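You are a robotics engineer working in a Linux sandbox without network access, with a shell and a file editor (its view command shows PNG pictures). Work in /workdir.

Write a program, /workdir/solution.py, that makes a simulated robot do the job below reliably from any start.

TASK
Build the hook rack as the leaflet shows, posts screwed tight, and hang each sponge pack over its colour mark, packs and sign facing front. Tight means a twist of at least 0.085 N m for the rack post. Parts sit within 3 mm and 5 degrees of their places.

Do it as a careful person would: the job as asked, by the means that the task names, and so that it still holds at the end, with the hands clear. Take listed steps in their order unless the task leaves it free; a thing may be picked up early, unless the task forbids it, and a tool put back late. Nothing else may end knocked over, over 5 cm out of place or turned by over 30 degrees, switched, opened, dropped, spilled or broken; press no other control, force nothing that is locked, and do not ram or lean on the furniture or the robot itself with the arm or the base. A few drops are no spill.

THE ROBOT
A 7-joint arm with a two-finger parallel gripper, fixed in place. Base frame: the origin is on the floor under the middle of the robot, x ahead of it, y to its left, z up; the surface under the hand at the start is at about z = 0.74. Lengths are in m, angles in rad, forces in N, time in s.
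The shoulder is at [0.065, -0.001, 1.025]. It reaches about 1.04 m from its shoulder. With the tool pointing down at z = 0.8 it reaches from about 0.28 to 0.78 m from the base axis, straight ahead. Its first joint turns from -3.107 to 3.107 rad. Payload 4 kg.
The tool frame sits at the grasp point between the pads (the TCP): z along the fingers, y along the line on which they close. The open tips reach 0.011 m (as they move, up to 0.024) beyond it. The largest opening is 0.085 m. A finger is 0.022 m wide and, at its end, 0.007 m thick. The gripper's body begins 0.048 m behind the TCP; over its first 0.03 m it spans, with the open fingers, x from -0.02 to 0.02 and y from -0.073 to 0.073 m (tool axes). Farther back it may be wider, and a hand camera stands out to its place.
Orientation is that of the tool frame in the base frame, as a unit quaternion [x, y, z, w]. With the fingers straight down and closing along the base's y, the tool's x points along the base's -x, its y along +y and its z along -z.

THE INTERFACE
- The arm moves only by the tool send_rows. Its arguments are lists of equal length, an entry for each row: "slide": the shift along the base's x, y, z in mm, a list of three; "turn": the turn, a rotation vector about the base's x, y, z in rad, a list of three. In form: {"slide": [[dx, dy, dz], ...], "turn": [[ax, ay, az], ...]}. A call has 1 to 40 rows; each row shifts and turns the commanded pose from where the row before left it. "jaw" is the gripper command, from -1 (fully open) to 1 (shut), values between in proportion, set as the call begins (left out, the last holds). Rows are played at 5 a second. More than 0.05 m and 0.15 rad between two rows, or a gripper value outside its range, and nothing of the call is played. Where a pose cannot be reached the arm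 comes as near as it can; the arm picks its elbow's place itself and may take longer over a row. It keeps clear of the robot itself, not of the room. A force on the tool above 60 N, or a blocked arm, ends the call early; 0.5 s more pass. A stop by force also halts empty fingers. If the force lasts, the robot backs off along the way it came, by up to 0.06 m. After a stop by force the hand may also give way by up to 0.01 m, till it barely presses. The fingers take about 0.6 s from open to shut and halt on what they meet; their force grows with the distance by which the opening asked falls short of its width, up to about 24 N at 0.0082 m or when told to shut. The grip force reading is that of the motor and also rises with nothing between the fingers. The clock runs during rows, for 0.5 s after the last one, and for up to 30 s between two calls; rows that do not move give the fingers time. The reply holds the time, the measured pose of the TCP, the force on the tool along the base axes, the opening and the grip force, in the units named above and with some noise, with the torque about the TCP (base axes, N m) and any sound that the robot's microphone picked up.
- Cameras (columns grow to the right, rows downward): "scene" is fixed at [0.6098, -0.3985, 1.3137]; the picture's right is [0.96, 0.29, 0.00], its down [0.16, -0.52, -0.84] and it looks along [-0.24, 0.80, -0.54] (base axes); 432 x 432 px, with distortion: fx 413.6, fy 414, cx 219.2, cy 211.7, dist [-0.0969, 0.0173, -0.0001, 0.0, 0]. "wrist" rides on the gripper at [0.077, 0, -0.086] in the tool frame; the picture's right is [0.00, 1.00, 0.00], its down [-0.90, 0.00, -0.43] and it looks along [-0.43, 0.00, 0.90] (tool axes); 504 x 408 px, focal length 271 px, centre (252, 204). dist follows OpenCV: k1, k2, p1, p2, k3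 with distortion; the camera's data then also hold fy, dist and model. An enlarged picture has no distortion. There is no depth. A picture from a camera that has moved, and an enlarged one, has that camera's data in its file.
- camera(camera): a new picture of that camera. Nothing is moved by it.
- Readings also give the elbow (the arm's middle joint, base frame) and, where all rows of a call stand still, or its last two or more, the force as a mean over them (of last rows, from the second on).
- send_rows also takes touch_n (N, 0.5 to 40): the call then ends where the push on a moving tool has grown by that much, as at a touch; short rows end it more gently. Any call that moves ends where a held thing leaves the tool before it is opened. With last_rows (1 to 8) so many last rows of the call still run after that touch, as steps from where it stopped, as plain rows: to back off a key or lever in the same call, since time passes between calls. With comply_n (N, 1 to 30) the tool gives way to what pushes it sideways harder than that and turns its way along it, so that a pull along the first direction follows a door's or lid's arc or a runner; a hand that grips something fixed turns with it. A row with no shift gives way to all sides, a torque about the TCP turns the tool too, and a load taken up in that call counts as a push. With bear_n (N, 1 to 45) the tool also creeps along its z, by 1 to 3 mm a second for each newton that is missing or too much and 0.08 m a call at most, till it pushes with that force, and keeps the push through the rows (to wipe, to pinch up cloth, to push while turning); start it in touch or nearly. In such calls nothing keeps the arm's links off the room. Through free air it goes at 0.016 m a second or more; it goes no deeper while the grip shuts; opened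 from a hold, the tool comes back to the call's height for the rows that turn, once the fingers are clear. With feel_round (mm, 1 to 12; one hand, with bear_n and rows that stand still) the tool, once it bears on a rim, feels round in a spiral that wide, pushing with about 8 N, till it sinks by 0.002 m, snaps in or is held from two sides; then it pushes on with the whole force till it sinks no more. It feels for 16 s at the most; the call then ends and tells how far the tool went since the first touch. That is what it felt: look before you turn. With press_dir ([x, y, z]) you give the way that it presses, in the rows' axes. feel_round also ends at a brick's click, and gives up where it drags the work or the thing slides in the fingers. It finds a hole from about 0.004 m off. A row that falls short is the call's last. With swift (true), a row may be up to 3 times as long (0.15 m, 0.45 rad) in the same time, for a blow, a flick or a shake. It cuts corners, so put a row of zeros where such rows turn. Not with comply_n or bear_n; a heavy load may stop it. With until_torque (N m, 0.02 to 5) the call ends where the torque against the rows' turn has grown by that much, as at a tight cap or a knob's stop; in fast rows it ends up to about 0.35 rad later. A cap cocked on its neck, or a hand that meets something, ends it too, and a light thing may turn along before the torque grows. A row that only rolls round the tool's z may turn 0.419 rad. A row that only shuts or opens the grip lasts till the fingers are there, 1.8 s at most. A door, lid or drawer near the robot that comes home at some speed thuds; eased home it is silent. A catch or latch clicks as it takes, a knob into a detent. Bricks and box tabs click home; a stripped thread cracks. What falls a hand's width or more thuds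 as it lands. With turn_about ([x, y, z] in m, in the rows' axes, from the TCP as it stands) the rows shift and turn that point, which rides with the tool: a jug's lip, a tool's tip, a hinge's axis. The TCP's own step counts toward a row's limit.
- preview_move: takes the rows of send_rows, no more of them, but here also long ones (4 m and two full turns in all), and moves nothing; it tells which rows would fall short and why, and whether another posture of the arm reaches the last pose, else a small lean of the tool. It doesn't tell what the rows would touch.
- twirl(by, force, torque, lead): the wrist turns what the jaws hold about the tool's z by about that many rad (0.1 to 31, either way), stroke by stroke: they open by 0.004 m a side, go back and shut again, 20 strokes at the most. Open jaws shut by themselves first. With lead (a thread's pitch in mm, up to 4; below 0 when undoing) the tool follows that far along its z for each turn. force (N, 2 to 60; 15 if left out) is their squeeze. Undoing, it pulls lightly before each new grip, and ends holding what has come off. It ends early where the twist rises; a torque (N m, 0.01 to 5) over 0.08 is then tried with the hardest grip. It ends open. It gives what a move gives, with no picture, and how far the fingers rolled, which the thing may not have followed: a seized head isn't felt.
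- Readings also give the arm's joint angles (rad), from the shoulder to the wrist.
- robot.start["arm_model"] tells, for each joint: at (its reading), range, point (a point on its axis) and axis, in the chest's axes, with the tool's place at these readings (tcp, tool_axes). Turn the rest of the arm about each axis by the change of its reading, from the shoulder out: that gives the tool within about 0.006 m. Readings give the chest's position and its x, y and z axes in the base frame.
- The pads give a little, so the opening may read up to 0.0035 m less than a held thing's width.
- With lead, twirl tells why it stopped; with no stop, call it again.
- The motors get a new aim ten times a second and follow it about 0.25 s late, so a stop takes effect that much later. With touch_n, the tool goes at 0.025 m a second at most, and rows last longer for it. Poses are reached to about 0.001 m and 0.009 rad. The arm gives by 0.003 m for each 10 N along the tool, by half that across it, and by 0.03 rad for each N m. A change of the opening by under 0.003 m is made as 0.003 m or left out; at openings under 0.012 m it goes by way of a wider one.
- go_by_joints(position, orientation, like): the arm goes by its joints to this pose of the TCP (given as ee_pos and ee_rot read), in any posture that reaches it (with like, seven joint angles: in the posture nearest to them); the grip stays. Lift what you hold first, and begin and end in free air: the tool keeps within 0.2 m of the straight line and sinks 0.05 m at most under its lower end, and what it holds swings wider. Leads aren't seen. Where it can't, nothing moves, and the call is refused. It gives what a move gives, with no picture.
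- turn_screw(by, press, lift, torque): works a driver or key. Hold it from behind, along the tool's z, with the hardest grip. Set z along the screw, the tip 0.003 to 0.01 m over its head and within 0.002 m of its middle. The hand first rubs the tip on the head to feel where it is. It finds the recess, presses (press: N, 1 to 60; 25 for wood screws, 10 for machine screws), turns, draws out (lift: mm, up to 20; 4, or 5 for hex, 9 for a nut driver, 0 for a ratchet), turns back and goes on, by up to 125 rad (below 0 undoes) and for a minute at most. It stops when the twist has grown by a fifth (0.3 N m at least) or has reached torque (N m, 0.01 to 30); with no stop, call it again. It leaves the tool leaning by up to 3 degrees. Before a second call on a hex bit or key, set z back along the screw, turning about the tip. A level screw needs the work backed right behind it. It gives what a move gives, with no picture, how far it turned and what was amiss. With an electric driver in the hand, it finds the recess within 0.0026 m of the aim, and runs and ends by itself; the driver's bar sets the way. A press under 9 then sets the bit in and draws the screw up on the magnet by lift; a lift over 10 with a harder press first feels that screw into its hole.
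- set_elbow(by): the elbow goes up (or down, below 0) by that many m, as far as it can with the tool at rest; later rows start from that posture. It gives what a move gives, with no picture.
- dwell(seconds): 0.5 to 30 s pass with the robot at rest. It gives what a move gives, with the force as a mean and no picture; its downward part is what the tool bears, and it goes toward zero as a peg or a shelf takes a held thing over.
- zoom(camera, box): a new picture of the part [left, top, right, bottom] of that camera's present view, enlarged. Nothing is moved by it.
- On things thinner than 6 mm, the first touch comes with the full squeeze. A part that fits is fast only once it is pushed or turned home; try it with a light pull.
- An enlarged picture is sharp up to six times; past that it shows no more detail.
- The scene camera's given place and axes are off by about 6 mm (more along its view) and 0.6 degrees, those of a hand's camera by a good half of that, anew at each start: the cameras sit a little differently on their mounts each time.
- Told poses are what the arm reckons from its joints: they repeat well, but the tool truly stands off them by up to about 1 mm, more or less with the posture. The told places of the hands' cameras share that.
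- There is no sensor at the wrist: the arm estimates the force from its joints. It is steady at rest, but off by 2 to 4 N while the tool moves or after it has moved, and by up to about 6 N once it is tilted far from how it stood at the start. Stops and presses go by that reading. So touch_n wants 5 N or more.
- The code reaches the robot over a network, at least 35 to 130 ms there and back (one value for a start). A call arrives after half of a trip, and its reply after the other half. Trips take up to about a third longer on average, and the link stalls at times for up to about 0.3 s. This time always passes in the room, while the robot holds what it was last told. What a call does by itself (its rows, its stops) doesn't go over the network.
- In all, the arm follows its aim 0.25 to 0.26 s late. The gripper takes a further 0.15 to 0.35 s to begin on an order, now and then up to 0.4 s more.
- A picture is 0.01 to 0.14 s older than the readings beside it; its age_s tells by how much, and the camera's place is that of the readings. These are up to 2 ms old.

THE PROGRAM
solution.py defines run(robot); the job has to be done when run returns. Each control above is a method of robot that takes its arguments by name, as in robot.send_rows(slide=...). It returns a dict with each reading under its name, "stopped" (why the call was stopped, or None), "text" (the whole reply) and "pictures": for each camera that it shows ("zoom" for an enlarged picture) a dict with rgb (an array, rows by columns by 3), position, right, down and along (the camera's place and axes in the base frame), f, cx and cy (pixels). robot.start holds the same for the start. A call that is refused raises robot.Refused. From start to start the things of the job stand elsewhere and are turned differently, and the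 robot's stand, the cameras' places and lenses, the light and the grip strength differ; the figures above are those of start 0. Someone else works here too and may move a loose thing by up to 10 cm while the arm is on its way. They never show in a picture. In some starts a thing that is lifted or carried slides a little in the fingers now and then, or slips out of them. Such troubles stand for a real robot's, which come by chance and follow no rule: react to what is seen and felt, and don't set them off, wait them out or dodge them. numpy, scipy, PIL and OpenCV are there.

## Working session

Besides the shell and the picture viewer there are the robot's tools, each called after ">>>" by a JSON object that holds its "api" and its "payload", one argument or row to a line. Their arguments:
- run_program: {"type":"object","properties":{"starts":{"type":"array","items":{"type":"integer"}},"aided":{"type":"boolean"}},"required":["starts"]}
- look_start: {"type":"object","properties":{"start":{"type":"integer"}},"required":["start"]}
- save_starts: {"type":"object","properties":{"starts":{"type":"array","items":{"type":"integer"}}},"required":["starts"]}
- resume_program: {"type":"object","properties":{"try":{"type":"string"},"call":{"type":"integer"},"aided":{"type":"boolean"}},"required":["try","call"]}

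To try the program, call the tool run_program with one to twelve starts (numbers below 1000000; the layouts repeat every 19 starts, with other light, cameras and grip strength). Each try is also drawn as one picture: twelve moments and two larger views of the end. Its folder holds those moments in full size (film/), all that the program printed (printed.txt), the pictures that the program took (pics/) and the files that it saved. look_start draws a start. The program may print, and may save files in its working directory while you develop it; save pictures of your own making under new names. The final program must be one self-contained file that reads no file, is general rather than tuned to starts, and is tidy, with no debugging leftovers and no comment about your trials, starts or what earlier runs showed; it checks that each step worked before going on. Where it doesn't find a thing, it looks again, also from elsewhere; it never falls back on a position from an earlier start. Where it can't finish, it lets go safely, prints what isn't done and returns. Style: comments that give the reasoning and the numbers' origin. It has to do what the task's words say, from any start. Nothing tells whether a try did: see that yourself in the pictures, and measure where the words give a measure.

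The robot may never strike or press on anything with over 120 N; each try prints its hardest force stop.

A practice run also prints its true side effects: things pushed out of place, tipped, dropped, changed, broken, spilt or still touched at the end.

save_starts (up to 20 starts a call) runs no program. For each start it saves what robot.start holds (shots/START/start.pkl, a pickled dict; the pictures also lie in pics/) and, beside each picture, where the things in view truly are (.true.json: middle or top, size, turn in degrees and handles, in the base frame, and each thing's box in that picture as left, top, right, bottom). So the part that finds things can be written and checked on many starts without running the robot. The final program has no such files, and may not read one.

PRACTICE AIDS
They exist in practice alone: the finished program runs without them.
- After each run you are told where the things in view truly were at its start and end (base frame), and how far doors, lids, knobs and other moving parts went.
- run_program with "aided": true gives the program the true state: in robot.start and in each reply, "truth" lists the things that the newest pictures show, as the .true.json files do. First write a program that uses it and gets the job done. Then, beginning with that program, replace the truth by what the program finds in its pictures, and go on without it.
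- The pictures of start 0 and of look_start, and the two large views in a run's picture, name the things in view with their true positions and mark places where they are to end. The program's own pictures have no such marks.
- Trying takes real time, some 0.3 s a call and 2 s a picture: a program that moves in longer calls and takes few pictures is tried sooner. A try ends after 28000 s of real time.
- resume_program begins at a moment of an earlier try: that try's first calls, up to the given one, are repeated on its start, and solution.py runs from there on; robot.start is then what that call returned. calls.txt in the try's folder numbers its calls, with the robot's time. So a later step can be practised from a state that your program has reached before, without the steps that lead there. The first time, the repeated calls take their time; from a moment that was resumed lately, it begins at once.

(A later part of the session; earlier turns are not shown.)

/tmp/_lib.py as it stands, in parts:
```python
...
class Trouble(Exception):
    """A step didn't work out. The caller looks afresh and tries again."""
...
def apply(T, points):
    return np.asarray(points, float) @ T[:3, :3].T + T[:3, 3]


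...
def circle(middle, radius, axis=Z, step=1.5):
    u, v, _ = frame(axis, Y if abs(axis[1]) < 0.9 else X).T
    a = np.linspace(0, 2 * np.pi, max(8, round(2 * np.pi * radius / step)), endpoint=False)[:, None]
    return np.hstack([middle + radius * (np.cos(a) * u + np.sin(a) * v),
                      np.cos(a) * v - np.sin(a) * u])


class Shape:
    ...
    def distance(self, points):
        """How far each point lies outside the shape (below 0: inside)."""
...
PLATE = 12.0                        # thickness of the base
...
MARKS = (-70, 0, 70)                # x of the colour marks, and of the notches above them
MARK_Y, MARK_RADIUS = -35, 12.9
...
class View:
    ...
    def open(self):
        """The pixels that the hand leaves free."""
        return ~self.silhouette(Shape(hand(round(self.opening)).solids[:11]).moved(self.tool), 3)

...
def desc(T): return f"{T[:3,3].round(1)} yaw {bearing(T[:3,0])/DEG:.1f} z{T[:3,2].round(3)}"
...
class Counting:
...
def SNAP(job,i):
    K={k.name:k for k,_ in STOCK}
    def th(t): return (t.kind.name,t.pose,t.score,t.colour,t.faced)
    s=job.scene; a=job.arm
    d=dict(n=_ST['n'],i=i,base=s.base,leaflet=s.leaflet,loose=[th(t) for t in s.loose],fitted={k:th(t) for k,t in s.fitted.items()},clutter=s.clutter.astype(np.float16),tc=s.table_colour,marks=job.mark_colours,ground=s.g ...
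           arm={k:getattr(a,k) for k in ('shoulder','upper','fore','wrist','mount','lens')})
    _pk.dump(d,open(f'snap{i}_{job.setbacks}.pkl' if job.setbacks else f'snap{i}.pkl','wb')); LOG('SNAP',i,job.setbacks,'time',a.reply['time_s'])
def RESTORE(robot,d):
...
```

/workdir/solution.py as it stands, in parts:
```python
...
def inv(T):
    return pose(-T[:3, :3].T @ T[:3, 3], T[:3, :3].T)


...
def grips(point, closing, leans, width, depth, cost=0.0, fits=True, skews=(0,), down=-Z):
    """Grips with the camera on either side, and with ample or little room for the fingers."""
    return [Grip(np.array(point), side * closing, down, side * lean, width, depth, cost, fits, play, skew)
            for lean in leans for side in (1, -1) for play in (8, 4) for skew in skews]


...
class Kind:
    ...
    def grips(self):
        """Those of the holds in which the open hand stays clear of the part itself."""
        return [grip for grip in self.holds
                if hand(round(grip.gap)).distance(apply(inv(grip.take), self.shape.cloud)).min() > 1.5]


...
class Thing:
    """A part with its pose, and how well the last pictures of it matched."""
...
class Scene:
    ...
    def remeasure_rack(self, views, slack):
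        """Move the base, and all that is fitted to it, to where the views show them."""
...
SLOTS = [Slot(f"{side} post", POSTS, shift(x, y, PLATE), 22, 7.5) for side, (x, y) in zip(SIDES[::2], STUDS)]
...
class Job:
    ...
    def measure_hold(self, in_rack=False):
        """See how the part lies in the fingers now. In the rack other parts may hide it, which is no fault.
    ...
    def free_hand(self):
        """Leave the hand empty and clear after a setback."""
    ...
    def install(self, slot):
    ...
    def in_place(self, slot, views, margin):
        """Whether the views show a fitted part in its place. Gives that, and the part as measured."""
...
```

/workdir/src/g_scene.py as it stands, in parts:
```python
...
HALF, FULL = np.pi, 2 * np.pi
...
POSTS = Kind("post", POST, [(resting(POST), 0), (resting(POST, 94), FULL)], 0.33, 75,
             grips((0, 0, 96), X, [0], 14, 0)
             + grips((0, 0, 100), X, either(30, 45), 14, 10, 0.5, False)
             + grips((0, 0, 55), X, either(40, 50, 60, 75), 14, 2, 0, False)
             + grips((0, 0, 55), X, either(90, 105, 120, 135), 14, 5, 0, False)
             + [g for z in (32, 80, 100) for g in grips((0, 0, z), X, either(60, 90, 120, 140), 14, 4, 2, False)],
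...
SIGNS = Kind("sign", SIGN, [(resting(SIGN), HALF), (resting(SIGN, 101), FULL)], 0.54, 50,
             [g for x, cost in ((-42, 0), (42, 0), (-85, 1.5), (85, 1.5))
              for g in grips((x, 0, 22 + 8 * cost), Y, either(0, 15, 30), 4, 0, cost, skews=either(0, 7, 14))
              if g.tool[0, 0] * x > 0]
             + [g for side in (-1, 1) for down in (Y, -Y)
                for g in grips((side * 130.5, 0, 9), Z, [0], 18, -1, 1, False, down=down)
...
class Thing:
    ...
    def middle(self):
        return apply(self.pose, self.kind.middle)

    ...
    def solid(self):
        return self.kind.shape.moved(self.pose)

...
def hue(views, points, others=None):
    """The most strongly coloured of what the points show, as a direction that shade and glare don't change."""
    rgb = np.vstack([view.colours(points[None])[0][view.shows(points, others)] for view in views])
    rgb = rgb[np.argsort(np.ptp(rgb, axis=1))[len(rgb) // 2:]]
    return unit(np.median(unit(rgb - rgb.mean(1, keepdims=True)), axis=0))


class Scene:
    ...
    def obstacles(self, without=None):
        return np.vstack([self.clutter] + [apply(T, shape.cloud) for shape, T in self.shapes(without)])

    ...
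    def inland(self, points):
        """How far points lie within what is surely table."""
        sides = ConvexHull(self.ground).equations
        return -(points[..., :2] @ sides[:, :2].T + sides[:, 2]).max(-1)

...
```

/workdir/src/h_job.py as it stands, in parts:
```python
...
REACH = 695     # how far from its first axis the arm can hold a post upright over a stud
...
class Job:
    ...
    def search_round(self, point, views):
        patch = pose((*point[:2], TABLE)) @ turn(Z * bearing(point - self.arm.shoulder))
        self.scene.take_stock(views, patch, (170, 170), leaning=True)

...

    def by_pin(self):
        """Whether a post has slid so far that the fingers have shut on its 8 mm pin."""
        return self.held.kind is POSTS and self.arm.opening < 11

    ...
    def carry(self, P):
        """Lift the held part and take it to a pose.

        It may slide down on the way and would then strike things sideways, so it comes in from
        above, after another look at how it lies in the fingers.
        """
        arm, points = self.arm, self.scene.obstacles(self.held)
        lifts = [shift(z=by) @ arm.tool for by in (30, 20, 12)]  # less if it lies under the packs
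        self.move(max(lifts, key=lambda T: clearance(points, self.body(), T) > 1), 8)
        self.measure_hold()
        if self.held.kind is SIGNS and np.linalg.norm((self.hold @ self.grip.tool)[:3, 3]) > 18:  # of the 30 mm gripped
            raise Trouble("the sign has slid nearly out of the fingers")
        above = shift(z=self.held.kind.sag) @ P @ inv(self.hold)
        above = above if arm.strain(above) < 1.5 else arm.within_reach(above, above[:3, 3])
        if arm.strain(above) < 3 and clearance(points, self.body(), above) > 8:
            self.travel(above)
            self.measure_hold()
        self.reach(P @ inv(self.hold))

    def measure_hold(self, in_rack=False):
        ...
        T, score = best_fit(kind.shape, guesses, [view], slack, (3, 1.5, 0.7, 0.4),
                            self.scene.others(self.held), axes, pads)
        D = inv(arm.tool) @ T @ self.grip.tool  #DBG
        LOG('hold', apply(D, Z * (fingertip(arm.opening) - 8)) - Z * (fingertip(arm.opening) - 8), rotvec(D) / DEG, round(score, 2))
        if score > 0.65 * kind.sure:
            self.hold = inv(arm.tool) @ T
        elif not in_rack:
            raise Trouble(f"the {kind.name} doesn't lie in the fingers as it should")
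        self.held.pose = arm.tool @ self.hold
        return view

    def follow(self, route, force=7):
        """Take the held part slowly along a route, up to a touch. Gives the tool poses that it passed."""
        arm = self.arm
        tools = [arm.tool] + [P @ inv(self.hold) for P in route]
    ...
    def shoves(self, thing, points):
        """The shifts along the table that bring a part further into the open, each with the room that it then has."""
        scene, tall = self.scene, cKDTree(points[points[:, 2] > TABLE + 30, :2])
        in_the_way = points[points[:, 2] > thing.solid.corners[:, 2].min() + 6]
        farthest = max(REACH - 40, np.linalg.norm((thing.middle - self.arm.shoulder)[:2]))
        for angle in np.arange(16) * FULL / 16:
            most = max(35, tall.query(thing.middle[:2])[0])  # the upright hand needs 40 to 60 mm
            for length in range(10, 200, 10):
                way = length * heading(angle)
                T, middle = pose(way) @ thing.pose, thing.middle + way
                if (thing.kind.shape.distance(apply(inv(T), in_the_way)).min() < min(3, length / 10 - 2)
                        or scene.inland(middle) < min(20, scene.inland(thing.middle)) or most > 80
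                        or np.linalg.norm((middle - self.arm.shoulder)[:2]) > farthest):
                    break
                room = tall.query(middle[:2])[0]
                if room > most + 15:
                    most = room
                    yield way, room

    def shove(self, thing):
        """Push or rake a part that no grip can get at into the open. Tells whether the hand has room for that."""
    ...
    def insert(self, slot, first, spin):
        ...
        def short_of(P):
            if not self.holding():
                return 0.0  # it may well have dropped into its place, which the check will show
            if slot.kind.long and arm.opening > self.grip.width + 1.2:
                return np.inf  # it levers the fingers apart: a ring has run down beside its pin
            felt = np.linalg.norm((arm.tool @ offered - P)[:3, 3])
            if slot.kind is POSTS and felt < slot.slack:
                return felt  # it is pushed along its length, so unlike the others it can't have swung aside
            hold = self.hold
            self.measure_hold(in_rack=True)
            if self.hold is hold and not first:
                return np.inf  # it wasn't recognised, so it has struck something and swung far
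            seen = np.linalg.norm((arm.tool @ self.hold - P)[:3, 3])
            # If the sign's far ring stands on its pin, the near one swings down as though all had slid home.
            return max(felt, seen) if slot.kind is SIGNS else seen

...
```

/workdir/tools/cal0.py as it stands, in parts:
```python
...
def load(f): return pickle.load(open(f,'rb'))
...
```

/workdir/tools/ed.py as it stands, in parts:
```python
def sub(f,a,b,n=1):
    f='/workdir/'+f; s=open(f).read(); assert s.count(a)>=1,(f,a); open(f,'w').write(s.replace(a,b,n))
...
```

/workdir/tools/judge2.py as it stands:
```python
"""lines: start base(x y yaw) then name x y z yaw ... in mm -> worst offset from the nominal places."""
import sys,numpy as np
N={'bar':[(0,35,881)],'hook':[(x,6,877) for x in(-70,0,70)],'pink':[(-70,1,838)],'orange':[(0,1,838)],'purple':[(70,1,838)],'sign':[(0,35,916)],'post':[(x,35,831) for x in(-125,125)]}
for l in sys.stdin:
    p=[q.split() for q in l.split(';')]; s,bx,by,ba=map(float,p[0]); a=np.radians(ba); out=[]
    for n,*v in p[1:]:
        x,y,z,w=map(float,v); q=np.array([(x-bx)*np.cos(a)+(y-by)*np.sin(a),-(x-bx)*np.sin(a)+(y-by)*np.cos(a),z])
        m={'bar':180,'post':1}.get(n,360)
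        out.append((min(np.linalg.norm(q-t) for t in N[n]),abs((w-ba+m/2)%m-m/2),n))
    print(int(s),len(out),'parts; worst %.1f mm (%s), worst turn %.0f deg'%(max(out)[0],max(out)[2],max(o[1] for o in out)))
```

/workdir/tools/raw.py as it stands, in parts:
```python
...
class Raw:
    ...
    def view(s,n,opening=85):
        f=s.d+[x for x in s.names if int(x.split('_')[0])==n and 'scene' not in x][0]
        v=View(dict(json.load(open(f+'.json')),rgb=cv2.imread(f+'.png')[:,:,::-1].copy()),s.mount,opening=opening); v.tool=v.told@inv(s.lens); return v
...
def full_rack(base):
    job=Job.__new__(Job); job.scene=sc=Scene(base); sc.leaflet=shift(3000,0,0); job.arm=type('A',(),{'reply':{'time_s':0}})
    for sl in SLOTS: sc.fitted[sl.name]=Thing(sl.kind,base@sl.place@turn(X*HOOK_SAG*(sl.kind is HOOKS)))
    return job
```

```bash
cd /workdir && python3 - <<'EOF'
exec(open('/workdir/tools/ed.py').read())
sub('src/h_job.py','''        self.held.pose = arm.tool @ self.hold
        return view
''','''        self.held.pose = arm.tool @ self.hold
        # A post is seen end on, so a long slide can't be measured as finely as the 10 mm stud needs.
        if kind is POSTS and not in_rack and (self.by_pin() or self.grip.fits and self.slid() > 12):
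            raise Trouble("the post has slid far in the fingers, and is to be gripped afresh")
        return view
''')
sub('src/h_job.py','''        if self.held.kind is SIGNS and np.linalg.norm((self.hold @ self.grip.tool)[:3, 3]) > 18:  # of the 30 mm gripped
''','''        if self.held.kind is SIGNS and self.slid() > 18:  # of the 30 mm gripped
''')
sub('src/h_job.py','''    def by_pin(self):
''','''    def slid(self):
        return np.linalg.norm((self.hold @ self.grip.tool)[:3, 3])

    def by_pin(self):
''')
sub('src/h_job.py','''            if slot.kind is POSTS and felt < slot.slack:
                return felt  # it is pushed along its length, so unlike the others it can't have swung aside
''','''            if slot.kind is POSTS and felt < slot.slack:  # it is pushed along its length, so it can't have swung aside
                return felt if felt > 1 else np.inf  # one that the thread hasn't stopped would fall if let go
''')
sub('src/h_job.py','''        for angle in np.arange(16) * FULL / 16:
            most = max(35, tall.query(thing.middle[:2])[0])  # the upright hand needs 40 to 60 mm
''','''
        def room_at(place):  # the end of the arm's reach hems the hand in like a wall
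            return min(tall.query(place[:2])[0], REACH + 115 - np.linalg.norm((place - self.arm.shoulder)[:2]))

        for angle in np.arange(16) * FULL / 16:
            most = max(35, room_at(thing.middle))  # the upright hand needs 40 to 60 mm
''')
sub('src/h_job.py','''                room = tall.query(middle[:2])[0]
''','''                room = room_at(middle)
''')
EOF
cat > /tmp/t6.py <<'EOF'
exec(open('/workdir/tools/raw.py').read())
d=load('/tmp/s151.pkl'); job=RESTORE(None,d); a=job.arm; sc=job.scene
r=Raw('064_start151',(504,406,-47))
job.search_round(np.array([911,279,750.]),[r.view(n) for n in (308,311)])
t=[t for t in sc.loose if t.kind is POSTS][0]; print(desc(t.pose),t.middle,sc.inland(t.middle))
P=sc.obstacles(t); near=P[np.linalg.norm((P-t.middle)[:,:2],axis=1)<120]; print(len(near),near[:,2].max() if len(near) else 0, t.solid.distance(P).min())
W=list(job.shoves(t,P)); print([(w.round(),round(m)) for w,m in W])
job.push=lambda *x:print('PUSH',x[1],desc(x[2][-1]))
print(job.shove(t))
SNAP.__globals__['_ST']['n']=0; a.reply={'time_s':0}; job.mark_colours=[hue([r.view(n) for n in (20,24,28,32,35,40)], apply(sc.base, circle((x, MARK_Y, PLATE), 6)[:, :3])) for x in MARKS]
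SNAP(job,0); os.rename('snap0.pkl','/tmp/s151b.pkl')
EOF
cd /tmp; time python3 /tmp/t6.py; grep -n "def clutter" -A22 /workdir/src/e_find.py; grep -n "def obstacles" -A10 /workdir/src/g_scene.py; cat /workdir/tools/resume.sh
```

```text
cal [ 4.44 -1.59 -4.69] [503.32 406.49 739.93] yaw -46.91 z[ 0. -0.  1.] 0.8540642579528986
stock sign448,310,765:0.63 bar334,269,748:0.58 pack391,592,785:0.61 pack290,499,785:0.56 pack192,400,785:0.60 holder602,153,759:0.65 hook628,111,770:0.54 hook590,135,769:0.57 hook538,144,754:0.49 post911,279,749:0.37
[953.05 213.05 754.95] yaw -147.74 z[-0.53  0.84 -0.08] [911.11 279.13 748.99] -59.6716048479708
5700 836.0 -6.236796174026077
[]
False
SNAP 0 0 time 0
217:    def clutter(self):
218-        """Points on whatever else stands on the table: where hardly a view sees through to its top."""
219-        points, solid = [], np.uint8(self.past_edge)
220-        for height in np.arange(0, CLUTTER_HEIGHT, 8):
221-            solid = cv2.morphologyEx(solid & (self.seen_through(height) <= 0.2), cv2.MORPH_OPEN, np.ones((5, 5)))
222-            points.append(self.grid[::3, ::3][solid[::3, ::3] > 0] + (height + 8) * Z)
223-        return np.vstack(points)
224-
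225-
226-CLUTTER_HEIGHT = 95  # the boxes and bottles round the work are all lower
227-
228-
229-def pairs(v):
230-    return v[..., [0, 1, 2, 0, 0, 1]] * v[..., [0, 1, 2, 1, 2, 2]]
231-
232-
233-def table_colour(views, base):
234-    """The colour that most of the ground round the base has."""
235-    ring = apply(base, [[(175, 90, 0) * heading(a) for a in np.linspace(0, 2 * np.pi, 90)]])
236-    return np.median(np.vstack([view.colours(ring, 1)[0][view.shows(ring[0])] for view in views]), axis=0)
284:    def obstacles(self, without=None):
285-        return np.vstack([self.clutter] + [apply(T, shape.cloud) for shape, T in self.shapes(without)])
286-
287-    def possible(self, thing):
288-        """A match that reaches well into the table or the base, or lies in the leaflet's sheet, is a false one."""
289-        points = apply(thing.pose, thing.kind.shape.cloud[::3])
290-        if np.mean(LEAFLET.distance(apply(inv(self.leaflet), points)) < 3.5) > 0.2:
291-            return False
292-        plate = Shape(BASE.solids[:1]).moved(self.base)
293-        overhangs = len(self.ground) and not self.on_table(points[points[:, 2].argmin()])
294-        return points[:, 2].min() > TABLE - (15 if overhangs else 5) and plate.distance(points).min() > -4.5
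#!/bin/bash
# resume.sh run snap
cd /workdir; bash tools/build.sh >/dev/null
python3 - "$1" "$2" <<'P'
import sys,base64,zlib,pickle
b=open(f'runs/{sys.argv[1]}/snap{sys.argv[2]}.pkl','rb').read()
s=open('solution.py').read().replace('RESUME=None','RESUME='+repr(base64.b64encode(zlib.compress(b))))
open('solution.py','w').write(s); print('call',pickle.loads(b)['n'],len(s))
P
real	0m11.402s
user	0m11.464s
sys	0m0.125s
```

```bash
cd /workdir && python3 - <<'EOF'
exec(open('/workdir/tools/ed.py').read())
sub('src/h_job.py','''
        def room_at(place):  # the end of the arm's reach hems the hand in like a wall
            return min(tall.query(place[:2])[0], REACH + 115 - np.linalg.norm((place - self.arm.shoulder)[:2]))

        for angle in np.arange(16) * FULL / 16:
            most = max(35, room_at(thing.middle))  # the upright hand needs 40 to 60 mm
''','''        for angle in np.arange(16) * FULL / 16:
            most = max(35, tall.query(thing.middle[:2])[0])  # the upright hand needs 40 to 60 mm
''')
sub('src/h_job.py','''                room = room_at(middle)
''','''                room = tall.query(middle[:2])[0]
''')
EOF
python3 tools/final.py; cp solution.py tools/final_v6.py; diff tools/final_v5.py solution.py; awk 'length>120' solution.py | wc -l
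python3 tools/judge2.py <<'EOF'
141 468 451 -48;bar 494 474 881 -48;hook 518 403 877 -48;hook 425 507 877 -48;hook 473 454 877 -48;pink 422 504 838 -47;orange 469 451 838 -47;purple 515 400 838 -49;sign 494 475 916 -48;post 578 381 831 0;post 411 568 831 0
143 529 302 117;bar 498 287 881 -63;hook 493 362 877 117;hook 524 300 877 117;hook 555 238 877 117;pink 559 239 838 117;orange 527 302 838 118;purple 497 364 838 118;sign 498 287 916 117;post 554 175 831 0;post 441 398 831 0
145 512 354 -51;bar 538 376 881 -51;hook 516 357 877 -51;hook 472 411 877 -51;hook 560 303 877 -51;pink 469 409 838 -51;orange 512 354 838 -50;purple 556 299 838 -50;sign 539 376 916 -51;post 618 279 831 0;post 460 473 831 0
149 508 474 159;bar 495 441 881 159;hook 507 468 877 159;hook 572 443 877 159;hook 441 494 877 159;pink 574 448 838 160;orange 508 473 838 159;purple 443 498 838 159;sign 495 441 916 159;post 611 396 831 0;post 378 487 831 0
185 595 344 -52;bar 622 365 881 128;hook 642 292 877 -52;hook 556 403 877 -52;hook 599 347 877 -52;pink 551 399 838 -52;orange 595 344 838 -51;purple 637 288 838 -52;sign 622 366 916 -52;post 699 267 831 0;post 546 464 831 0
EOF
```

```text
LEFT 370 def open(self):
UNUSED local explain bare
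UNDEFINED build trouble
2394 lines
1862a1863,1865
>     def slid(self):
>         return np.linalg.norm((self.hold @ self.grip.tool)[:3, 3])
> 
1899c1902
<         if self.held.kind is SIGNS and np.linalg.norm((self.hold @ self.grip.tool)[:3, 3]) > 18:  # of the 30 mm gripped
---
>         if self.held.kind is SIGNS and self.slid() > 18:  # of the 30 mm gripped
1937a1941,1943
>         # A post is seen end on, so a long slide can't be measured as finely as the 10 mm stud needs.
>         if kind is POSTS and not in_rack and (self.by_pin() or self.grip.fits and self.slid() > 12):
>             raise Trouble("the post has slid far in the fingers, and is to be gripped afresh")
2210,2211c2216,2217
<             if slot.kind is POSTS and felt < slot.slack:
<                 return felt  # it is pushed along its length, so unlike the others it can't have swung aside
---
>             if slot.kind is POSTS and felt < slot.slack:  # it is pushed along its length, so it can't have swung aside
>                 return felt if felt > 1 else np.inf  # one that the thread hasn't stopped would fall if let go
0
141 10 parts; worst 1.3 mm (hook), worst turn 1 deg
143 10 parts; worst 1.2 mm (orange), worst turn 1 deg
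145 10 parts; worst 1.5 mm (purple), worst turn 1 deg
149 10 parts; worst 1.3 mm (post), worst turn 1 deg
185 10 parts; worst 2.4 mm (purple), worst turn 1 deg
```

>>> {"api": "run_program", "payload": {
  "starts": [151,142,144,146,148,150]
}}

```text
start 151: the program ran to its end; ended at 1083 s after 509 calls; force stops 0; side effects: none; picture: runs/066_start151/film.png
truly, at the start (base frame, m): hook rack base middle [0.504, 0.406, 0.751], turned -47.0 degrees; notched bar middle [0.334, 0.268, 0.749], turned -54.0 degrees; saddle hook middle [0.537, 0.143, 0.755], turned -17.0 degrees; saddle hook middle [0.589, 0.135, 0.771], turned -32.0 degrees; saddle hook middle [0.627, 0.111, 0.771], turned -32.0 degrees; pink sponge pack middle [0.29, 0.498, 0.785], turned 174.0 degrees; orange sponge pack middle [0.391, 0.592, 0.785], turned -73.0 degrees; purple sponge pack middle [0.192, 0.4, 0.785], turned -24.0 degrees; hook rack sign middle [0.448, 0.31, 0.766], turned -51.0 degrees; rack post middle [0.642, 0.273, 0.818], turned 143.0 degrees; rack post middle [0.771, 0.28, 0.818], turned 110.0 degrees; wrapped soap middle [0.661, -0.039, 0.765], turned -45.0 degrees; lip balm middle [0.714, 0.014, 0.773], turned -45.0 degrees; hook holder middle [0.601, 0.153, 0.76], turned -32.0 degrees; face cream jar middle [0.765, 0.065, 0.762], turned -45.0 degrees; roll-on perfume middle [0.813, 0.113, 0.78], turned -45.0 degrees
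truly, at the end (base frame, m): hook rack base middle [0.504, 0.406, 0.751], turned -47.0 degrees; notched bar middle [0.529, 0.43, 0.881], turned 133.0 degrees; saddle hook middle [0.556, 0.359, 0.877], turned -47.0 degrees; saddle hook middle [0.508, 0.41, 0.877], turned -47.0 degrees; saddle hook middle [0.46, 0.461, 0.877], turned -47.0 degrees; pink sponge pack middle [0.458, 0.458, 0.838], turned -47.0 degrees; orange sponge pack middle [0.505, 0.407, 0.838], turned -46.0 degrees; purple sponge pack middle [0.552, 0.355, 0.838], turned -47.0 degrees; hook rack sign middle [0.529, 0.43, 0.916], turned -47.0 degrees; rack post middle [0.444, 0.521, 0.831], turned 178.0 degrees; rack post middle [0.615, 0.339, 0.831], turned 154.0 degrees; hook holder middle [0.602, 0.154, 0.76], turned -32.0 degrees
truly, parts that move: brown carton right top flap turns from 90 (shut) to 0 (open) degrees: -0 at the start, -0 to -0 on the way, -0 at the end; brown carton right bottom flap turns from 90 (shut) to 0 (open) degrees: -0 at the start, -0 to -0 on the way, -0 at the end; brown carton right wall turns from 90 (shut) to 0 (open) degrees: 2 at the start, 2 to 2 on the way, 2 at the end; brown carton back bottom flap turns from 90 (shut) to 0 (open) degrees: 0 at the start, 0 to 0 on the way, 0 at the end
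Setback: the arm stopped: stopped in row 6: the held thing left the tool; the commanded pose is now the measured one
The rack is built, and every part was seen in its place.

start 142: the program ran to its end; ended at 964 s after 442 calls; force stops 0; side effects: none; picture: runs/066_start142/film.png
truly, at the start (base frame, m): hook rack base middle [0.448, 0.327, 0.751], turned -41.0 degrees; notched bar middle [0.431, 0.11, 0.749], turned 136.0 degrees; saddle hook middle [0.569, 0.155, 0.771], turned -44.0 degrees; saddle hook middle [0.601, 0.124, 0.771], turned -44.0 degrees; saddle hook middle [0.633, 0.093, 0.771], turned -44.0 degrees; pink sponge pack middle [0.289, 0.448, 0.785], turned -49.0 degrees; orange sponge pack middle [0.327, 0.579, 0.785], turned -48.0 degrees; purple sponge pack middle [0.268, 0.244, 0.785], turned -58.0 degrees; hook rack sign middle [0.411, 0.217, 0.766], turned -44.0 degrees; rack post middle [0.619, 0.225, 0.818], turned 131.0 degrees; rack post middle [0.738, 0.211, 0.818], turned 121.0 degrees; hook holder middle [0.616, 0.139, 0.76], turned -44.0 degrees; lip balm middle [0.679, -0.021, 0.773], turned -45.0 degrees; hook rack leaflet middle [0.622, 0.47, 0.873], turned -36.0 degrees; wrapped soap middle [0.626, -0.074, 0.765], turned -45.0 degrees; face cream jar middle [0.73, 0.03, 0.762], turned -45.0 degrees
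truly, at the end (base frame, m): hook rack base middle [0.448, 0.327, 0.751], turned -41.0 degrees; notched bar middle [0.471, 0.353, 0.881], turned 139.0 degrees; saddle hook middle [0.505, 0.285, 0.877], turned -41.0 degrees; saddle hook middle [0.452, 0.331, 0.877], turned -41.0 degrees; saddle hook middle [0.4, 0.377, 0.877], turned -41.0 degrees; pink sponge pack middle [0.397, 0.374, 0.838], turned -42.0 degrees; orange sponge pack middle [0.449, 0.327, 0.838], turned -41.0 degrees; purple sponge pack middle [0.5, 0.28, 0.838], turned -41.0 degrees; hook rack sign middle [0.471, 0.353, 0.916], turned -41.0 degrees; rack post middle [0.377, 0.436, 0.831], turned 157.0 degrees; rack post middle [0.565, 0.271, 0.831], turned -86.0 degrees; hook rack leaflet middle [0.622, 0.47, 0.873], turned -36.0 degrees; hook holder middle [0.616, 0.139, 0.76], turned -44.0 degrees
truly, parts that move: brown carton back top flap turns from 90 (shut) to 0 (open) degrees: 0 at the start, 0 to 0 on the way, 0 at the end; brown carton right top flap turns from 90 (shut) to 0 (open) degrees: -0 at the start, -0 to -0 on the way, -0 at the end; brown carton right bottom flap turns from 90 (shut) to 0 (open) degrees: -0 at the start, -0 to -0 on the way, -0 at the end; brown carton back bottom flap turns from 90 (shut) to 0 (open) degrees: 0 at the start, 0 to 0 on the way, 0 at the end; brown carton back wall turns from 90 (shut) to 0 (open) degrees: 178 at the start, 178 to 178 on the way, 178 at the end; brown carton right wall turns from 90 (shut) to 0 (open) degrees: 2 at the start, 2 to 2 on the way, 2 at the end
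The rack is built, and every part was seen in its place.

start 144: the program ran to its end; ended at 1162 s after 508 calls; force stops 0; side effects: none; picture: runs/066_start144/film.png
truly, at the start (base frame, m): hook rack base middle [0.483, 0.44, 0.751], turned -43.0 degrees; notched bar middle [0.337, 0.328, 0.749], turned -41.0 degrees; saddle hook middle [0.496, 0.176, 0.771], turned -27.0 degrees; saddle hook middle [0.536, 0.156, 0.771], turned -27.0 degrees; saddle hook middle [0.576, 0.136, 0.771], turned -27.0 degrees; pink sponge pack middle [0.293, 0.547, 0.785], turned -10.0 degrees; orange sponge pack middle [0.321, 0.653, 0.785], turned -22.0 degrees; purple sponge pack middle [0.216, 0.5, 0.785], turned -21.0 degrees; hook rack sign middle [0.382, 0.376, 0.766], turned 129.0 degrees; rack post middle [0.671, 0.342, 0.75], turned 30.0 degrees; rack post middle [0.75, 0.278, 0.75], turned -126.0 degrees; hook holder middle [0.546, 0.175, 0.76], turned -27.0 degrees; lip balm middle [0.714, 0.085, 0.773], turned -45.0 degrees; wrapped soap middle [0.661, 0.032, 0.765], turned -45.0 degrees; face cream jar middle [0.765, 0.136, 0.762], turned -45.0 degrees; roll-on perfume middle [0.813, 0.184, 0.78], turned -45.0 degrees
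truly, at the end (base frame, m): hook rack base middle [0.483, 0.44, 0.751], turned -43.0 degrees; notched bar middle [0.506, 0.465, 0.881], turned 137.0 degrees; saddle hook middle [0.537, 0.396, 0.877], turned -43.0 degrees; saddle hook middle [0.486, 0.443, 0.877], turned -43.0 degrees; saddle hook middle [0.436, 0.491, 0.877], turned -43.0 degrees; pink sponge pack middle [0.432, 0.488, 0.838], turned -43.0 degrees; orange sponge pack middle [0.483, 0.44, 0.838], turned -41.0 degrees; purple sponge pack middle [0.534, 0.393, 0.838], turned -43.0 degrees; hook rack sign middle [0.506, 0.465, 0.916], turned -43.0 degrees; rack post middle [0.416, 0.551, 0.831], turned -21.0 degrees; rack post middle [0.598, 0.38, 0.831], turned 128.0 degrees; hook holder middle [0.546, 0.175, 0.76], turned -26.0 degrees
truly, parts that move: brown carton back wall turns from 90 (shut) to 0 (open) degrees: 178 at the start, 178 to 178 on the way, 178 at the end; brown carton right wall turns from 90 (shut) to 0 (open) degrees: 2 at the start, 2 to 2 on the way, 2 at the end; brown carton right bottom flap turns from 90 (shut) to 0 (open) degrees: -0 at the start, -0 to -0 on the way, -0 at the end; brown carton back bottom flap turns from 90 (shut) to 0 (open) degrees: 0 at the start, 0 to 0 on the way, 0 at the end; brown carton right top flap turns from 90 (shut) to 0 (open) degrees: -0 at the start, -0 to -0 on the way, -0 at the end
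The rack is built, and every part was seen in its place.

start 146: the program ran to its end; ended at 1048 s after 470 calls; force stops 0; side effects: none; picture: runs/066_start146/film.png
truly, at the start (base frame, m): hook rack base middle [0.518, 0.343, 0.751], turned -52.0 degrees; notched bar middle [0.414, 0.141, 0.749], turned -45.0 degrees; saddle hook middle [0.55, 0.099, 0.771], turned -48.0 degrees; saddle hook middle [0.58, 0.065, 0.771], turned -48.0 degrees; saddle hook middle [0.611, 0.032, 0.771], turned -48.0 degrees; pink sponge pack middle [0.326, 0.475, 0.785], turned 87.0 degrees; orange sponge pack middle [0.454, 0.582, 0.785], turned -67.0 degrees; purple sponge pack middle [0.244, 0.335, 0.785], turned -33.0 degrees; hook rack sign middle [0.371, 0.327, 0.766], turned 135.0 degrees; rack post middle [0.687, 0.216, 0.75], turned 33.0 degrees; rack post middle [0.805, 0.191, 0.818], turned 115.0 degrees; hook holder middle [0.596, 0.08, 0.76], turned -48.0 degrees
truly, at the end (base frame, m): hook rack base middle [0.519, 0.343, 0.751], turned -52.0 degrees; notched bar middle [0.546, 0.364, 0.881], turned -52.0 degrees; saddle hook middle [0.523, 0.346, 0.877], turned -52.0 degrees; saddle hook middle [0.48, 0.401, 0.877], turned -52.0 degrees; saddle hook middle [0.566, 0.29, 0.877], turned -52.0 degrees; pink sponge pack middle [0.476, 0.398, 0.838], turned -52.0 degrees; orange sponge pack middle [0.52, 0.343, 0.838], turned -53.0 degrees; purple sponge pack middle [0.562, 0.287, 0.838], turned -52.0 degrees; hook rack sign middle [0.546, 0.364, 0.916], turned -52.0 degrees; rack post middle [0.623, 0.265, 0.831], turned -74.0 degrees; rack post middle [0.47, 0.463, 0.831], turned 117.0 degrees; hook holder middle [0.597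, 0.08, 0.76], turned -48.0 degrees
truly, parts that move: brown carton back top flap turns from 90 (shut) to 0 (open) degrees: 0 at the start, 0 to 0 on the way, 0 at the end; brown carton right top flap turns from 90 (shut) to 0 (open) degrees: -0 at the start, -0 to -0 on the way, -0 at the end; brown carton back bottom flap turns from 90 (shut) to 0 (open) degrees: 0 at the start, 0 to 0 on the way, 0 at the end; brown carton right bottom flap turns from 90 (shut) to 0 (open) degrees: -0 at the start, -0 to -0 on the way, -0 at the end; brown carton right wall turns from 90 (shut) to 0 (open) degrees: 2 at the start, 2 to 2 on the way, 2 at the end; brown carton back wall turns from 90 (shut) to 0 (open) degrees: 178 at the start, 178 to 178 on the way, 178 at the end
The rack is built, and every part was seen in its place.

start 148: the program ran to its end; ended at 952 s after 444 calls; force stops 0; side effects: none; picture: runs/066_start148/film.png
truly, at the start (base frame, m): hook rack base middle [0.513, 0.345, 0.751], turned -39.0 degrees; notched bar middle [0.371, 0.213, 0.749], turned -37.0 degrees; saddle hook middle [0.538, 0.082, 0.771], turned -58.0 degrees; saddle hook middle [0.562, 0.043, 0.771], turned -58.0 degrees; saddle hook middle [0.585, 0.005, 0.771], turned -58.0 degrees; pink sponge pack middle [0.33, 0.461, 0.785], turned -64.0 degrees; orange sponge pack middle [0.372, 0.556, 0.785], turned 102.0 degrees; purple sponge pack middle [0.25, 0.363, 0.785], turned -53.0 degrees; hook rack sign middle [0.418, 0.283, 0.766], turned -43.0 degrees; rack post middle [0.733, 0.289, 0.818], turned 113.0 degrees; rack post middle [0.708, 0.126, 0.818], turned 158.0 degrees; address label middle [0.285, 0.653, 0.815], turned -45.0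 degrees; face powder box middle [0.11, 0.52, 0.752], turned -45.0 degrees; mascara box middle [0.177, 0.601, 0.751], turned -45.0 degrees; label feeder middle [0.33, 0.697, 0.777], turned -45.0 degrees
truly, at the end (base frame, m): hook rack base middle [0.513, 0.345, 0.751], turned -39.0 degrees; notched bar middle [0.535, 0.372, 0.881], turned -39.0 degrees; saddle hook middle [0.516, 0.35, 0.877], turned -39.0 degrees; saddle hook middle [0.462, 0.393, 0.877], turned -39.0 degrees; saddle hook middle [0.571, 0.306, 0.877], turned -39.0 degrees; pink sponge pack middle [0.459, 0.389, 0.838], turned -39.0 degrees; orange sponge pack middle [0.514, 0.346, 0.838], turned -39.0 degrees; purple sponge pack middle [0.568, 0.302, 0.838], turned -39.0 degrees; hook rack sign middle [0.535, 0.373, 0.916], turned -39.0 degrees; rack post middle [0.438, 0.451, 0.831], turned 130.0 degrees; rack post middle [0.633, 0.295, 0.831], turned 173.0 degrees; hook holder middle [0.58, 0.054, 0.76], turned -58.0 degrees
truly, parts that move: brown carton back top flap turns from 90 (shut) to 0 (open) degrees: 0 at the start, 0 to 0 on the way, 0 at the end; brown carton right top flap turns from 90 (shut) to 0 (open) degrees: -0 at the start, -0 to -0 on the way, -0 at the end; brown carton back bottom flap turns from 90 (shut) to 0 (open) degrees: 0 at the start, 0 to 0 on the way, 0 at the end; brown carton right bottom flap turns from 90 (shut) to 0 (open) degrees: -0 at the start, -0 to -0 on the way, -0 at the end; brown carton right wall turns from 90 (shut) to 0 (open) degrees: 2 at the start, 2 to 2 on the way, 2 at the end
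The rack is built, and every part was seen in its place.

start 150: the program ran to its end; ended at 1154 s after 523 calls; force stops 0; side effects: none; picture: runs/066_start150/film.png
truly, at the start (base frame, m): hook rack base middle [0.494, 0.395, 0.751], turned -35.0 degrees; notched bar middle [0.331, 0.287, 0.749], turned -44.0 degrees; saddle hook middle [0.492, 0.178, 0.746], turned -135.0 degrees; saddle hook middle [0.558, 0.117, 0.771], turned -54.0 degrees; saddle hook middle [0.584, 0.08, 0.771], turned -54.0 degrees; pink sponge pack middle [0.297, 0.489, 0.785], turned -37.0 degrees; orange sponge pack middle [0.333, 0.54, 0.785], turned -65.0 degrees; purple sponge pack middle [0.184, 0.398, 0.785], turned -48.0 degrees; hook rack sign middle [0.405, 0.3, 0.766], turned -45.0 degrees; rack post middle [0.699, 0.293, 0.818], turned 105.0 degrees; rack post middle [0.677, 0.225, 0.75], turned 171.0 degrees; address label middle [0.25, 0.688, 0.815], turned -45.0 degrees; face powder box middle [0.074, 0.555, 0.752], turned -45.0 degrees; mascara box middle [0.141, 0.636, 0.751], turned -45.0 degrees
truly, at the end (base frame, m): hook rack base middle [0.494, 0.396, 0.751], turned -35.0 degrees; notched bar middle [0.513, 0.424, 0.881], turned 145.0 degrees; saddle hook middle [0.554, 0.36, 0.877], turned -35.0 degrees; saddle hook middle [0.439, 0.44, 0.877], turned -35.0 degrees; saddle hook middle [0.496, 0.4, 0.877], turned -35.0 degrees; pink sponge pack middle [0.437, 0.437, 0.838], turned -35.0 degrees; orange sponge pack middle [0.493, 0.396, 0.838], turned -34.0 degrees; purple sponge pack middle [0.55, 0.354, 0.838], turned -35.0 degrees; hook rack sign middle [0.514, 0.424, 0.916], turned -35.0 degrees; rack post middle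 [0.411, 0.496, 0.831], turned -54.0 degrees; rack post middle [0.616, 0.352, 0.831], turned -93.0 degrees; hook holder middle [0.574, 0.129, 0.76], turned -53.0 degrees
truly, parts that move: brown carton back top flap turns from 90 (shut) to 0 (open) degrees: 0 at the start, 0 to 0 on the way, 0 at the end; brown carton back wall turns from 90 (shut) to 0 (open) degrees: 178 at the start, 178 to 178 on the way, 178 at the end; brown carton right top flap turns from 90 (shut) to 0 (open) degrees: -0 at the start, -0 to -0 on the way, -0 at the end; brown carton right bottom flap turns from 90 (shut) to 0 (open) degrees: -0 at the start, -0 to -0 on the way, -0 at the end; brown carton back bottom flap turns from 90 (shut) to 0 (open) degrees: 0 at the start, 0 to 0 on the way, 0 at the end; brown carton right wall turns from 90 (shut) to 0 (open) degrees: 2 at the start, 2 to 2 on the way, 2 at the end
The rack is built, and every part was seen in its place.
```

```bash
cd /workdir && python3 tools/judge2.py <<'EOF'
151 504 406 -47;bar 529 430 881 133;hook 556 359 877 -47;hook 508 410 877 -47;hook 460 461 877 -47;pink 458 458 838 -47;orange 505 407 838 -46;purple 552 355 838 -47;sign 529 430 916 -47;post 444 521 831 0;post 615 339 831 0
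142 448 327 -41;bar 471 353 881 139;hook 505 285 877 -41;hook 452 331 877 -41;hook 400 377 877 -41;pink 397 374 838 -42;orange 449 327 838 -41;purple 500 280 838 -41;sign 471 353 916 -41;post 377 436 831 0;post 565 271 831 0
144 483 440 -43;bar 506 465 881 137;hook 537 396 877 -43;hook 486 443 877 -43;hook 436 491 877 -43;pink 432 488 838 -43;orange 483 440 838 -41;purple 534 393 838 -43;sign 506 465 916 -43;post 416 551 831 0;post 598 380 831 0
146 519 343 -52;bar 546 364 881 -52;hook 523 346 877 -52;hook 480 401 877 -52;hook 566 290 877 -52;pink 476 398 838 -52;orange 520 343 838 -53;purple 562 287 838 -52;sign 546 364 916 -52;post 623 265 831 0;post 470 463 831 0
148 513 345 -39;bar 535 372 881 -39;hook 516 350 877 -39;hook 462 393 877 -39;hook 571 306 877 -39;pink 459 389 838 -39;orange 514 346 838 -39;purple 568 302 838 -39;sign 535 373 916 -39;post 438 451 831 0;post 633 295 831 0
150 494 396 -35;bar 513 424 881 145;hook 554 360 877 -35;hook 439 440 877 -35;hook 496 400 877 -35;pink 437 437 838 -35;orange 493 396 838 -34;purple 550 354 838 -35;sign 514 424 916 -35;post 411 496 831 0;post 616 352 831 0
EOF
python3 - <<'EOF'
import glob,pickle,base64,zlib
d=pickle.load(open('/tmp/s151.pkl','rb')); d['marks']=pickle.load(open('/tmp/s151b.pkl','rb'))['marks']
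src=''.join(open(f).read() for f in sorted(glob.glob('/workdir/src/[a-y]_*.py')))
src+=f'''
def run(robot):
    import base64,zlib
    robot=Counting(robot); job=RESTORE(robot,_pk.loads(zlib.decompress(base64.b64decode({base64.b64encode(zlib.compress(pickle.dumps(d)))!r}))))
    job.grip=POSTS.grips[0]; job.hold=inv(job.grip.tool); job.held=Thing(POSTS,job.arm.tool@job.hold,0.6); job.scene.loose.append(job.held)
    try: job.measure_hold(); print('no trouble')
    except Trouble as t: print(t)
    job.free_hand()
    print([(t['centre'],t['tilt']) for t in robot.camera(camera='wrist')['truth'] if 'post' in t['name']])
    job.install(SLOTS[1]); print('installed')
'''
open('/workdir/solution.py','w').write(src)
EOF
```

```text
151 10 parts; worst 1.0 mm (pink), worst turn 1 deg
142 10 parts; worst 2.4 mm (purple), worst turn 1 deg
144 10 parts; worst 1.8 mm (hook), worst turn 2 deg
146 10 parts; worst 1.7 mm (hook), worst turn 1 deg
148 10 parts; worst 1.7 mm (post), worst turn 0 deg
150 10 parts; worst 3.3 mm (purple), worst turn 1 deg
```

>>> {"api": "resume_program", "payload": {
  "try": "064_start151",
  "call": 137,
  "aided": true
}}

```text
start 151: the program crashed; ended at 389 s after 25 calls; force stops 0; side effects: none; picture: runs/067_start151/film.png
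truly, at the start (base frame, m): hook rack base middle [0.504, 0.406, 0.751], turned -47.0 degrees; notched bar middle [0.334, 0.268, 0.749], turned -54.0 degrees; saddle hook middle [0.537, 0.143, 0.755], turned -17.0 degrees; saddle hook middle [0.589, 0.135, 0.771], turned -32.0 degrees; saddle hook middle [0.627, 0.111, 0.771], turned -32.0 degrees; pink sponge pack middle [0.29, 0.498, 0.785], turned 174.0 degrees; orange sponge pack middle [0.391, 0.592, 0.785], turned -73.0 degrees; purple sponge pack middle [0.192, 0.4, 0.785], turned -24.0 degrees; hook rack sign middle [0.448, 0.31, 0.766], turned -51.0 degrees; rack post middle [0.642, 0.273, 0.818], turned 143.0 degrees; rack post middle [0.771, 0.28, 0.818], turned 110.0 degrees; wrapped soap middle [0.661, -0.039, 0.765], turned -45.0 degrees; lip balm middle [0.714, 0.014, 0.773], turned -45.0 degrees; hook holder middle [0.601, 0.153, 0.76], turned -32.0 degrees; face cream jar middle [0.765, 0.065, 0.762], turned -45.0 degrees; roll-on perfume middle [0.813, 0.113, 0.78], turned -45.0 degrees
truly, at the end (base frame, m): hook rack base middle [0.504, 0.406, 0.751], turned -47.0 degrees; notched bar middle [0.334, 0.268, 0.749], turned -54.0 degrees; saddle hook middle [0.537, 0.143, 0.755], turned -17.0 degrees; saddle hook middle [0.589, 0.135, 0.771], turned -32.0 degrees; saddle hook middle [0.627, 0.111, 0.771], turned -32.0 degrees; pink sponge pack middle [0.29, 0.498, 0.785], turned 174.0 degrees; purple sponge pack middle [0.192, 0.4, 0.785], turned -24.0 degrees; hook rack sign middle [0.448, 0.31, 0.766], turned -51.0 degrees; rack post middle [0.444, 0.522, 0.831], turned -174.0 degrees; rack post middle [0.602, 0.361, 0.831], turned 178.0 degrees; hook holder middle [0.601, 0.153, 0.76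], turned -32.0 degrees; hook rack leaflet middle [0.696, 0.599, 0.873], turned -43.0 degrees; roll-on perfume middle [0.813, 0.113, 0.78], turned -45.0 degrees; serum bottle middle [0.857, 0.157, 0.784], turned -45.0 degrees; face cream jar middle [0.765, 0.065, 0.762], turned -45.0 degrees; lip balm middle [0.714, 0.014, 0.773], turned -45.0 degrees
truly, parts that move: brown carton right top flap turns from 90 (shut) to 0 (open) degrees: -0 at the start, -0 to -0 on the way, -0 at the end; brown carton right bottom flap turns from 90 (shut) to 0 (open) degrees: -0 at the start, -0 to -0 on the way, -0 at the end; brown carton right wall turns from 90 (shut) to 0 (open) degrees: 2 at the start, 2 to 2 on the way, 2 at the end
the post has slid far in the fingers, and is to be gripped afresh
[([0.444, 0.522, 0.831], 0), ([0.306, 0.413, 0.819], 0)]
Traceback (most recent call last):
  File "solution.py", line 2509, in run
    job.install(SLOTS[1]); print('installed')
    ~~~~~~~~~~~^^^^^^^^^^
  File "solution.py", line 2213, in install
    self.carry(route[0])
    ~~~~~~~~~~^^^^^^^^^^
  File "solution.py", line 1921, in carry
    self.travel(above)
    ~~~~~~~~~~~^^^^^^^
  File "solution.py", line 1541, in travel
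    self.play([T for a, b, *more in legs for T in glide(a, b, 30 if self.held else 45, *more)])
    ~~~~~~~~~^^^^^^^^^^^^^^^^^^^^^^^^^^^^^^^^^^^^^^^^^^^^^^^^^^^^^^^^^^^^^^^^^^^^^^^^^^^^^^^^^^
  File "solution.py", line 1464, in play
    raise Trouble(f"the arm stopped: {stopped}")
<run_path>.Trouble: the arm stopped: stopped in row 22: the held thing left the tool; the commanded pose is now the measured one
```

```bash
cd /workdir && cp tools/final_v6.py solution.py; cut -c1-150 runs/067_start151/log.txt | head -40
```

```text
[3] hold [-0.47  1.32 48.63] [-1.43  0.91  0.04] 0.5
[5] stopped [307.  413.  910.8] [2.4 0.6 0.2] 8.1 stopped in row 24: the force on the tool changed by as much as was asked; the commanded po None
[15] close post [305.4 413.5 740.1] yaw -26.1 z[ 0.   -0.01  1.  ] 0.53 [-0.59  0.99  0.02]
[15] plan post True 0.03 (14, 30, array([ 0.,  0., -1.]), array([500.59,  -0.01,   0.87,   0.09]), array([668.68,  -0.  ,   1.31,  -0.06]))
[18] hover 15 [306.1 413.1 740.1] yaw 154.0 z[ 0.   -0.01  1.  ] 0.45
[20] hover 0 [306.3 412.7 740.1] yaw 153.9 z[ 0.   -0.01  1.  ] 0.51
[22] closed 13.899999999999999 43.1 [ 0.8  1.4 -0.8]
[24] hold [-0.14  0.38 -1.51] [ 0.27 -0.06  0.01] 0.53
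[25] stopped [614.6 338.8 937.6] [2.1 1.  0.8] 0.0 stopped in row 22: the held thing left the tool; the commanded pose is now the measured on None
```

```bash
cd /workdir && cmp solution.py tools/final_v6.py && python3 - <<'EOF'
s=open('tools/judge2.py').read()
s=s.replace("a=np.radians(ba); out=[]","""out=[]
    P=np.array([list(map(float,q[1:3])) for q in p[1:] if q[0]=='post']); a=np.arctan2(*(P[1]-P[0])[::-1]); a+=np.pi*(np.cos(a-np.radians(ba))<0)
    bx,by=(np.array([bx,by])+2*(P.mean(0)-35*np.array([-np.sin(a),np.cos(a)])))/3""")
open('tools/judge2.py','w').write(s)
EOF
python3 tools/judge2.py <<'EOF'
142 448 327 -41;bar 471 353 881 139;hook 505 285 877 -41;hook 452 331 877 -41;hook 400 377 877 -41;pink 397 374 838 -42;orange 449 327 838 -41;purple 500 280 838 -41;sign 471 353 916 -41;post 377 436 831 0;post 565 271 831 0
150 494 396 -35;bar 513 424 881 145;hook 554 360 877 -35;hook 439 440 877 -35;hook 496 400 877 -35;pink 437 437 838 -35;orange 493 396 838 -34;purple 550 354 838 -35;sign 514 424 916 -35;post 411 496 831 0;post 616 352 831 0
EOF
cat > /tmp/t7.py <<'EOF'
exec(open('/workdir/tools/raw.py').read())
r=Raw('066_start150',(494,395,-35)); job=full_rack(r.base)
V=[r.view(int(n.split('_')[0])) for n in [n for n in r.names if 'zoom' in n][-3:]]; job.scene.remeasure_rack(V,1)
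for sl in SLOTS[3:]: job.in_place(sl,V,1)
EOF
python3 /tmp/t7.py
```

```text
142 10 parts; worst 2.1 mm (purple), worst turn 1 deg
150 10 parts; worst 2.6 mm (purple), worst turn 1 deg
cal [-4.54  0.23  1.55] [493.45 395.97 740.31] yaw -34.92 z[ 0. -0.  1.] 0.8834099058375017
rack [ 0.27 -0.05 -0.73] -0.18 0.61 -0.0
CHECK left hook [-0.03 -1.13 -0.49] [0.48 0.29 0.29] 1.2 0.61 0
CHECK middle hook [-0.05 -0.95 -0.65] [0.25 0.06 0.1 ] 1.1 0.62 0
CHECK right hook [ 0.37 -0.83 -0.82] [ 0.67 -0.01  0.08] 1.2 0.56 0
CHECK left pack [-0.09 -0.21  0.23] [0.76 0.09 0.22] 0.3 0.69 0
CHECK middle pack [-0.15 -0.9   0.03] [0.64 0.15 0.96] 0.9 0.72 0
CHECK right pack [ 0.19 -1.82  0.17] [0.65 0.26 0.61] 1.8 0.68 0
CHECK sign [ 0.1  -0.69  0.86] [ 0.18 -0.19 -0.09] 1.1 0.79 0
```

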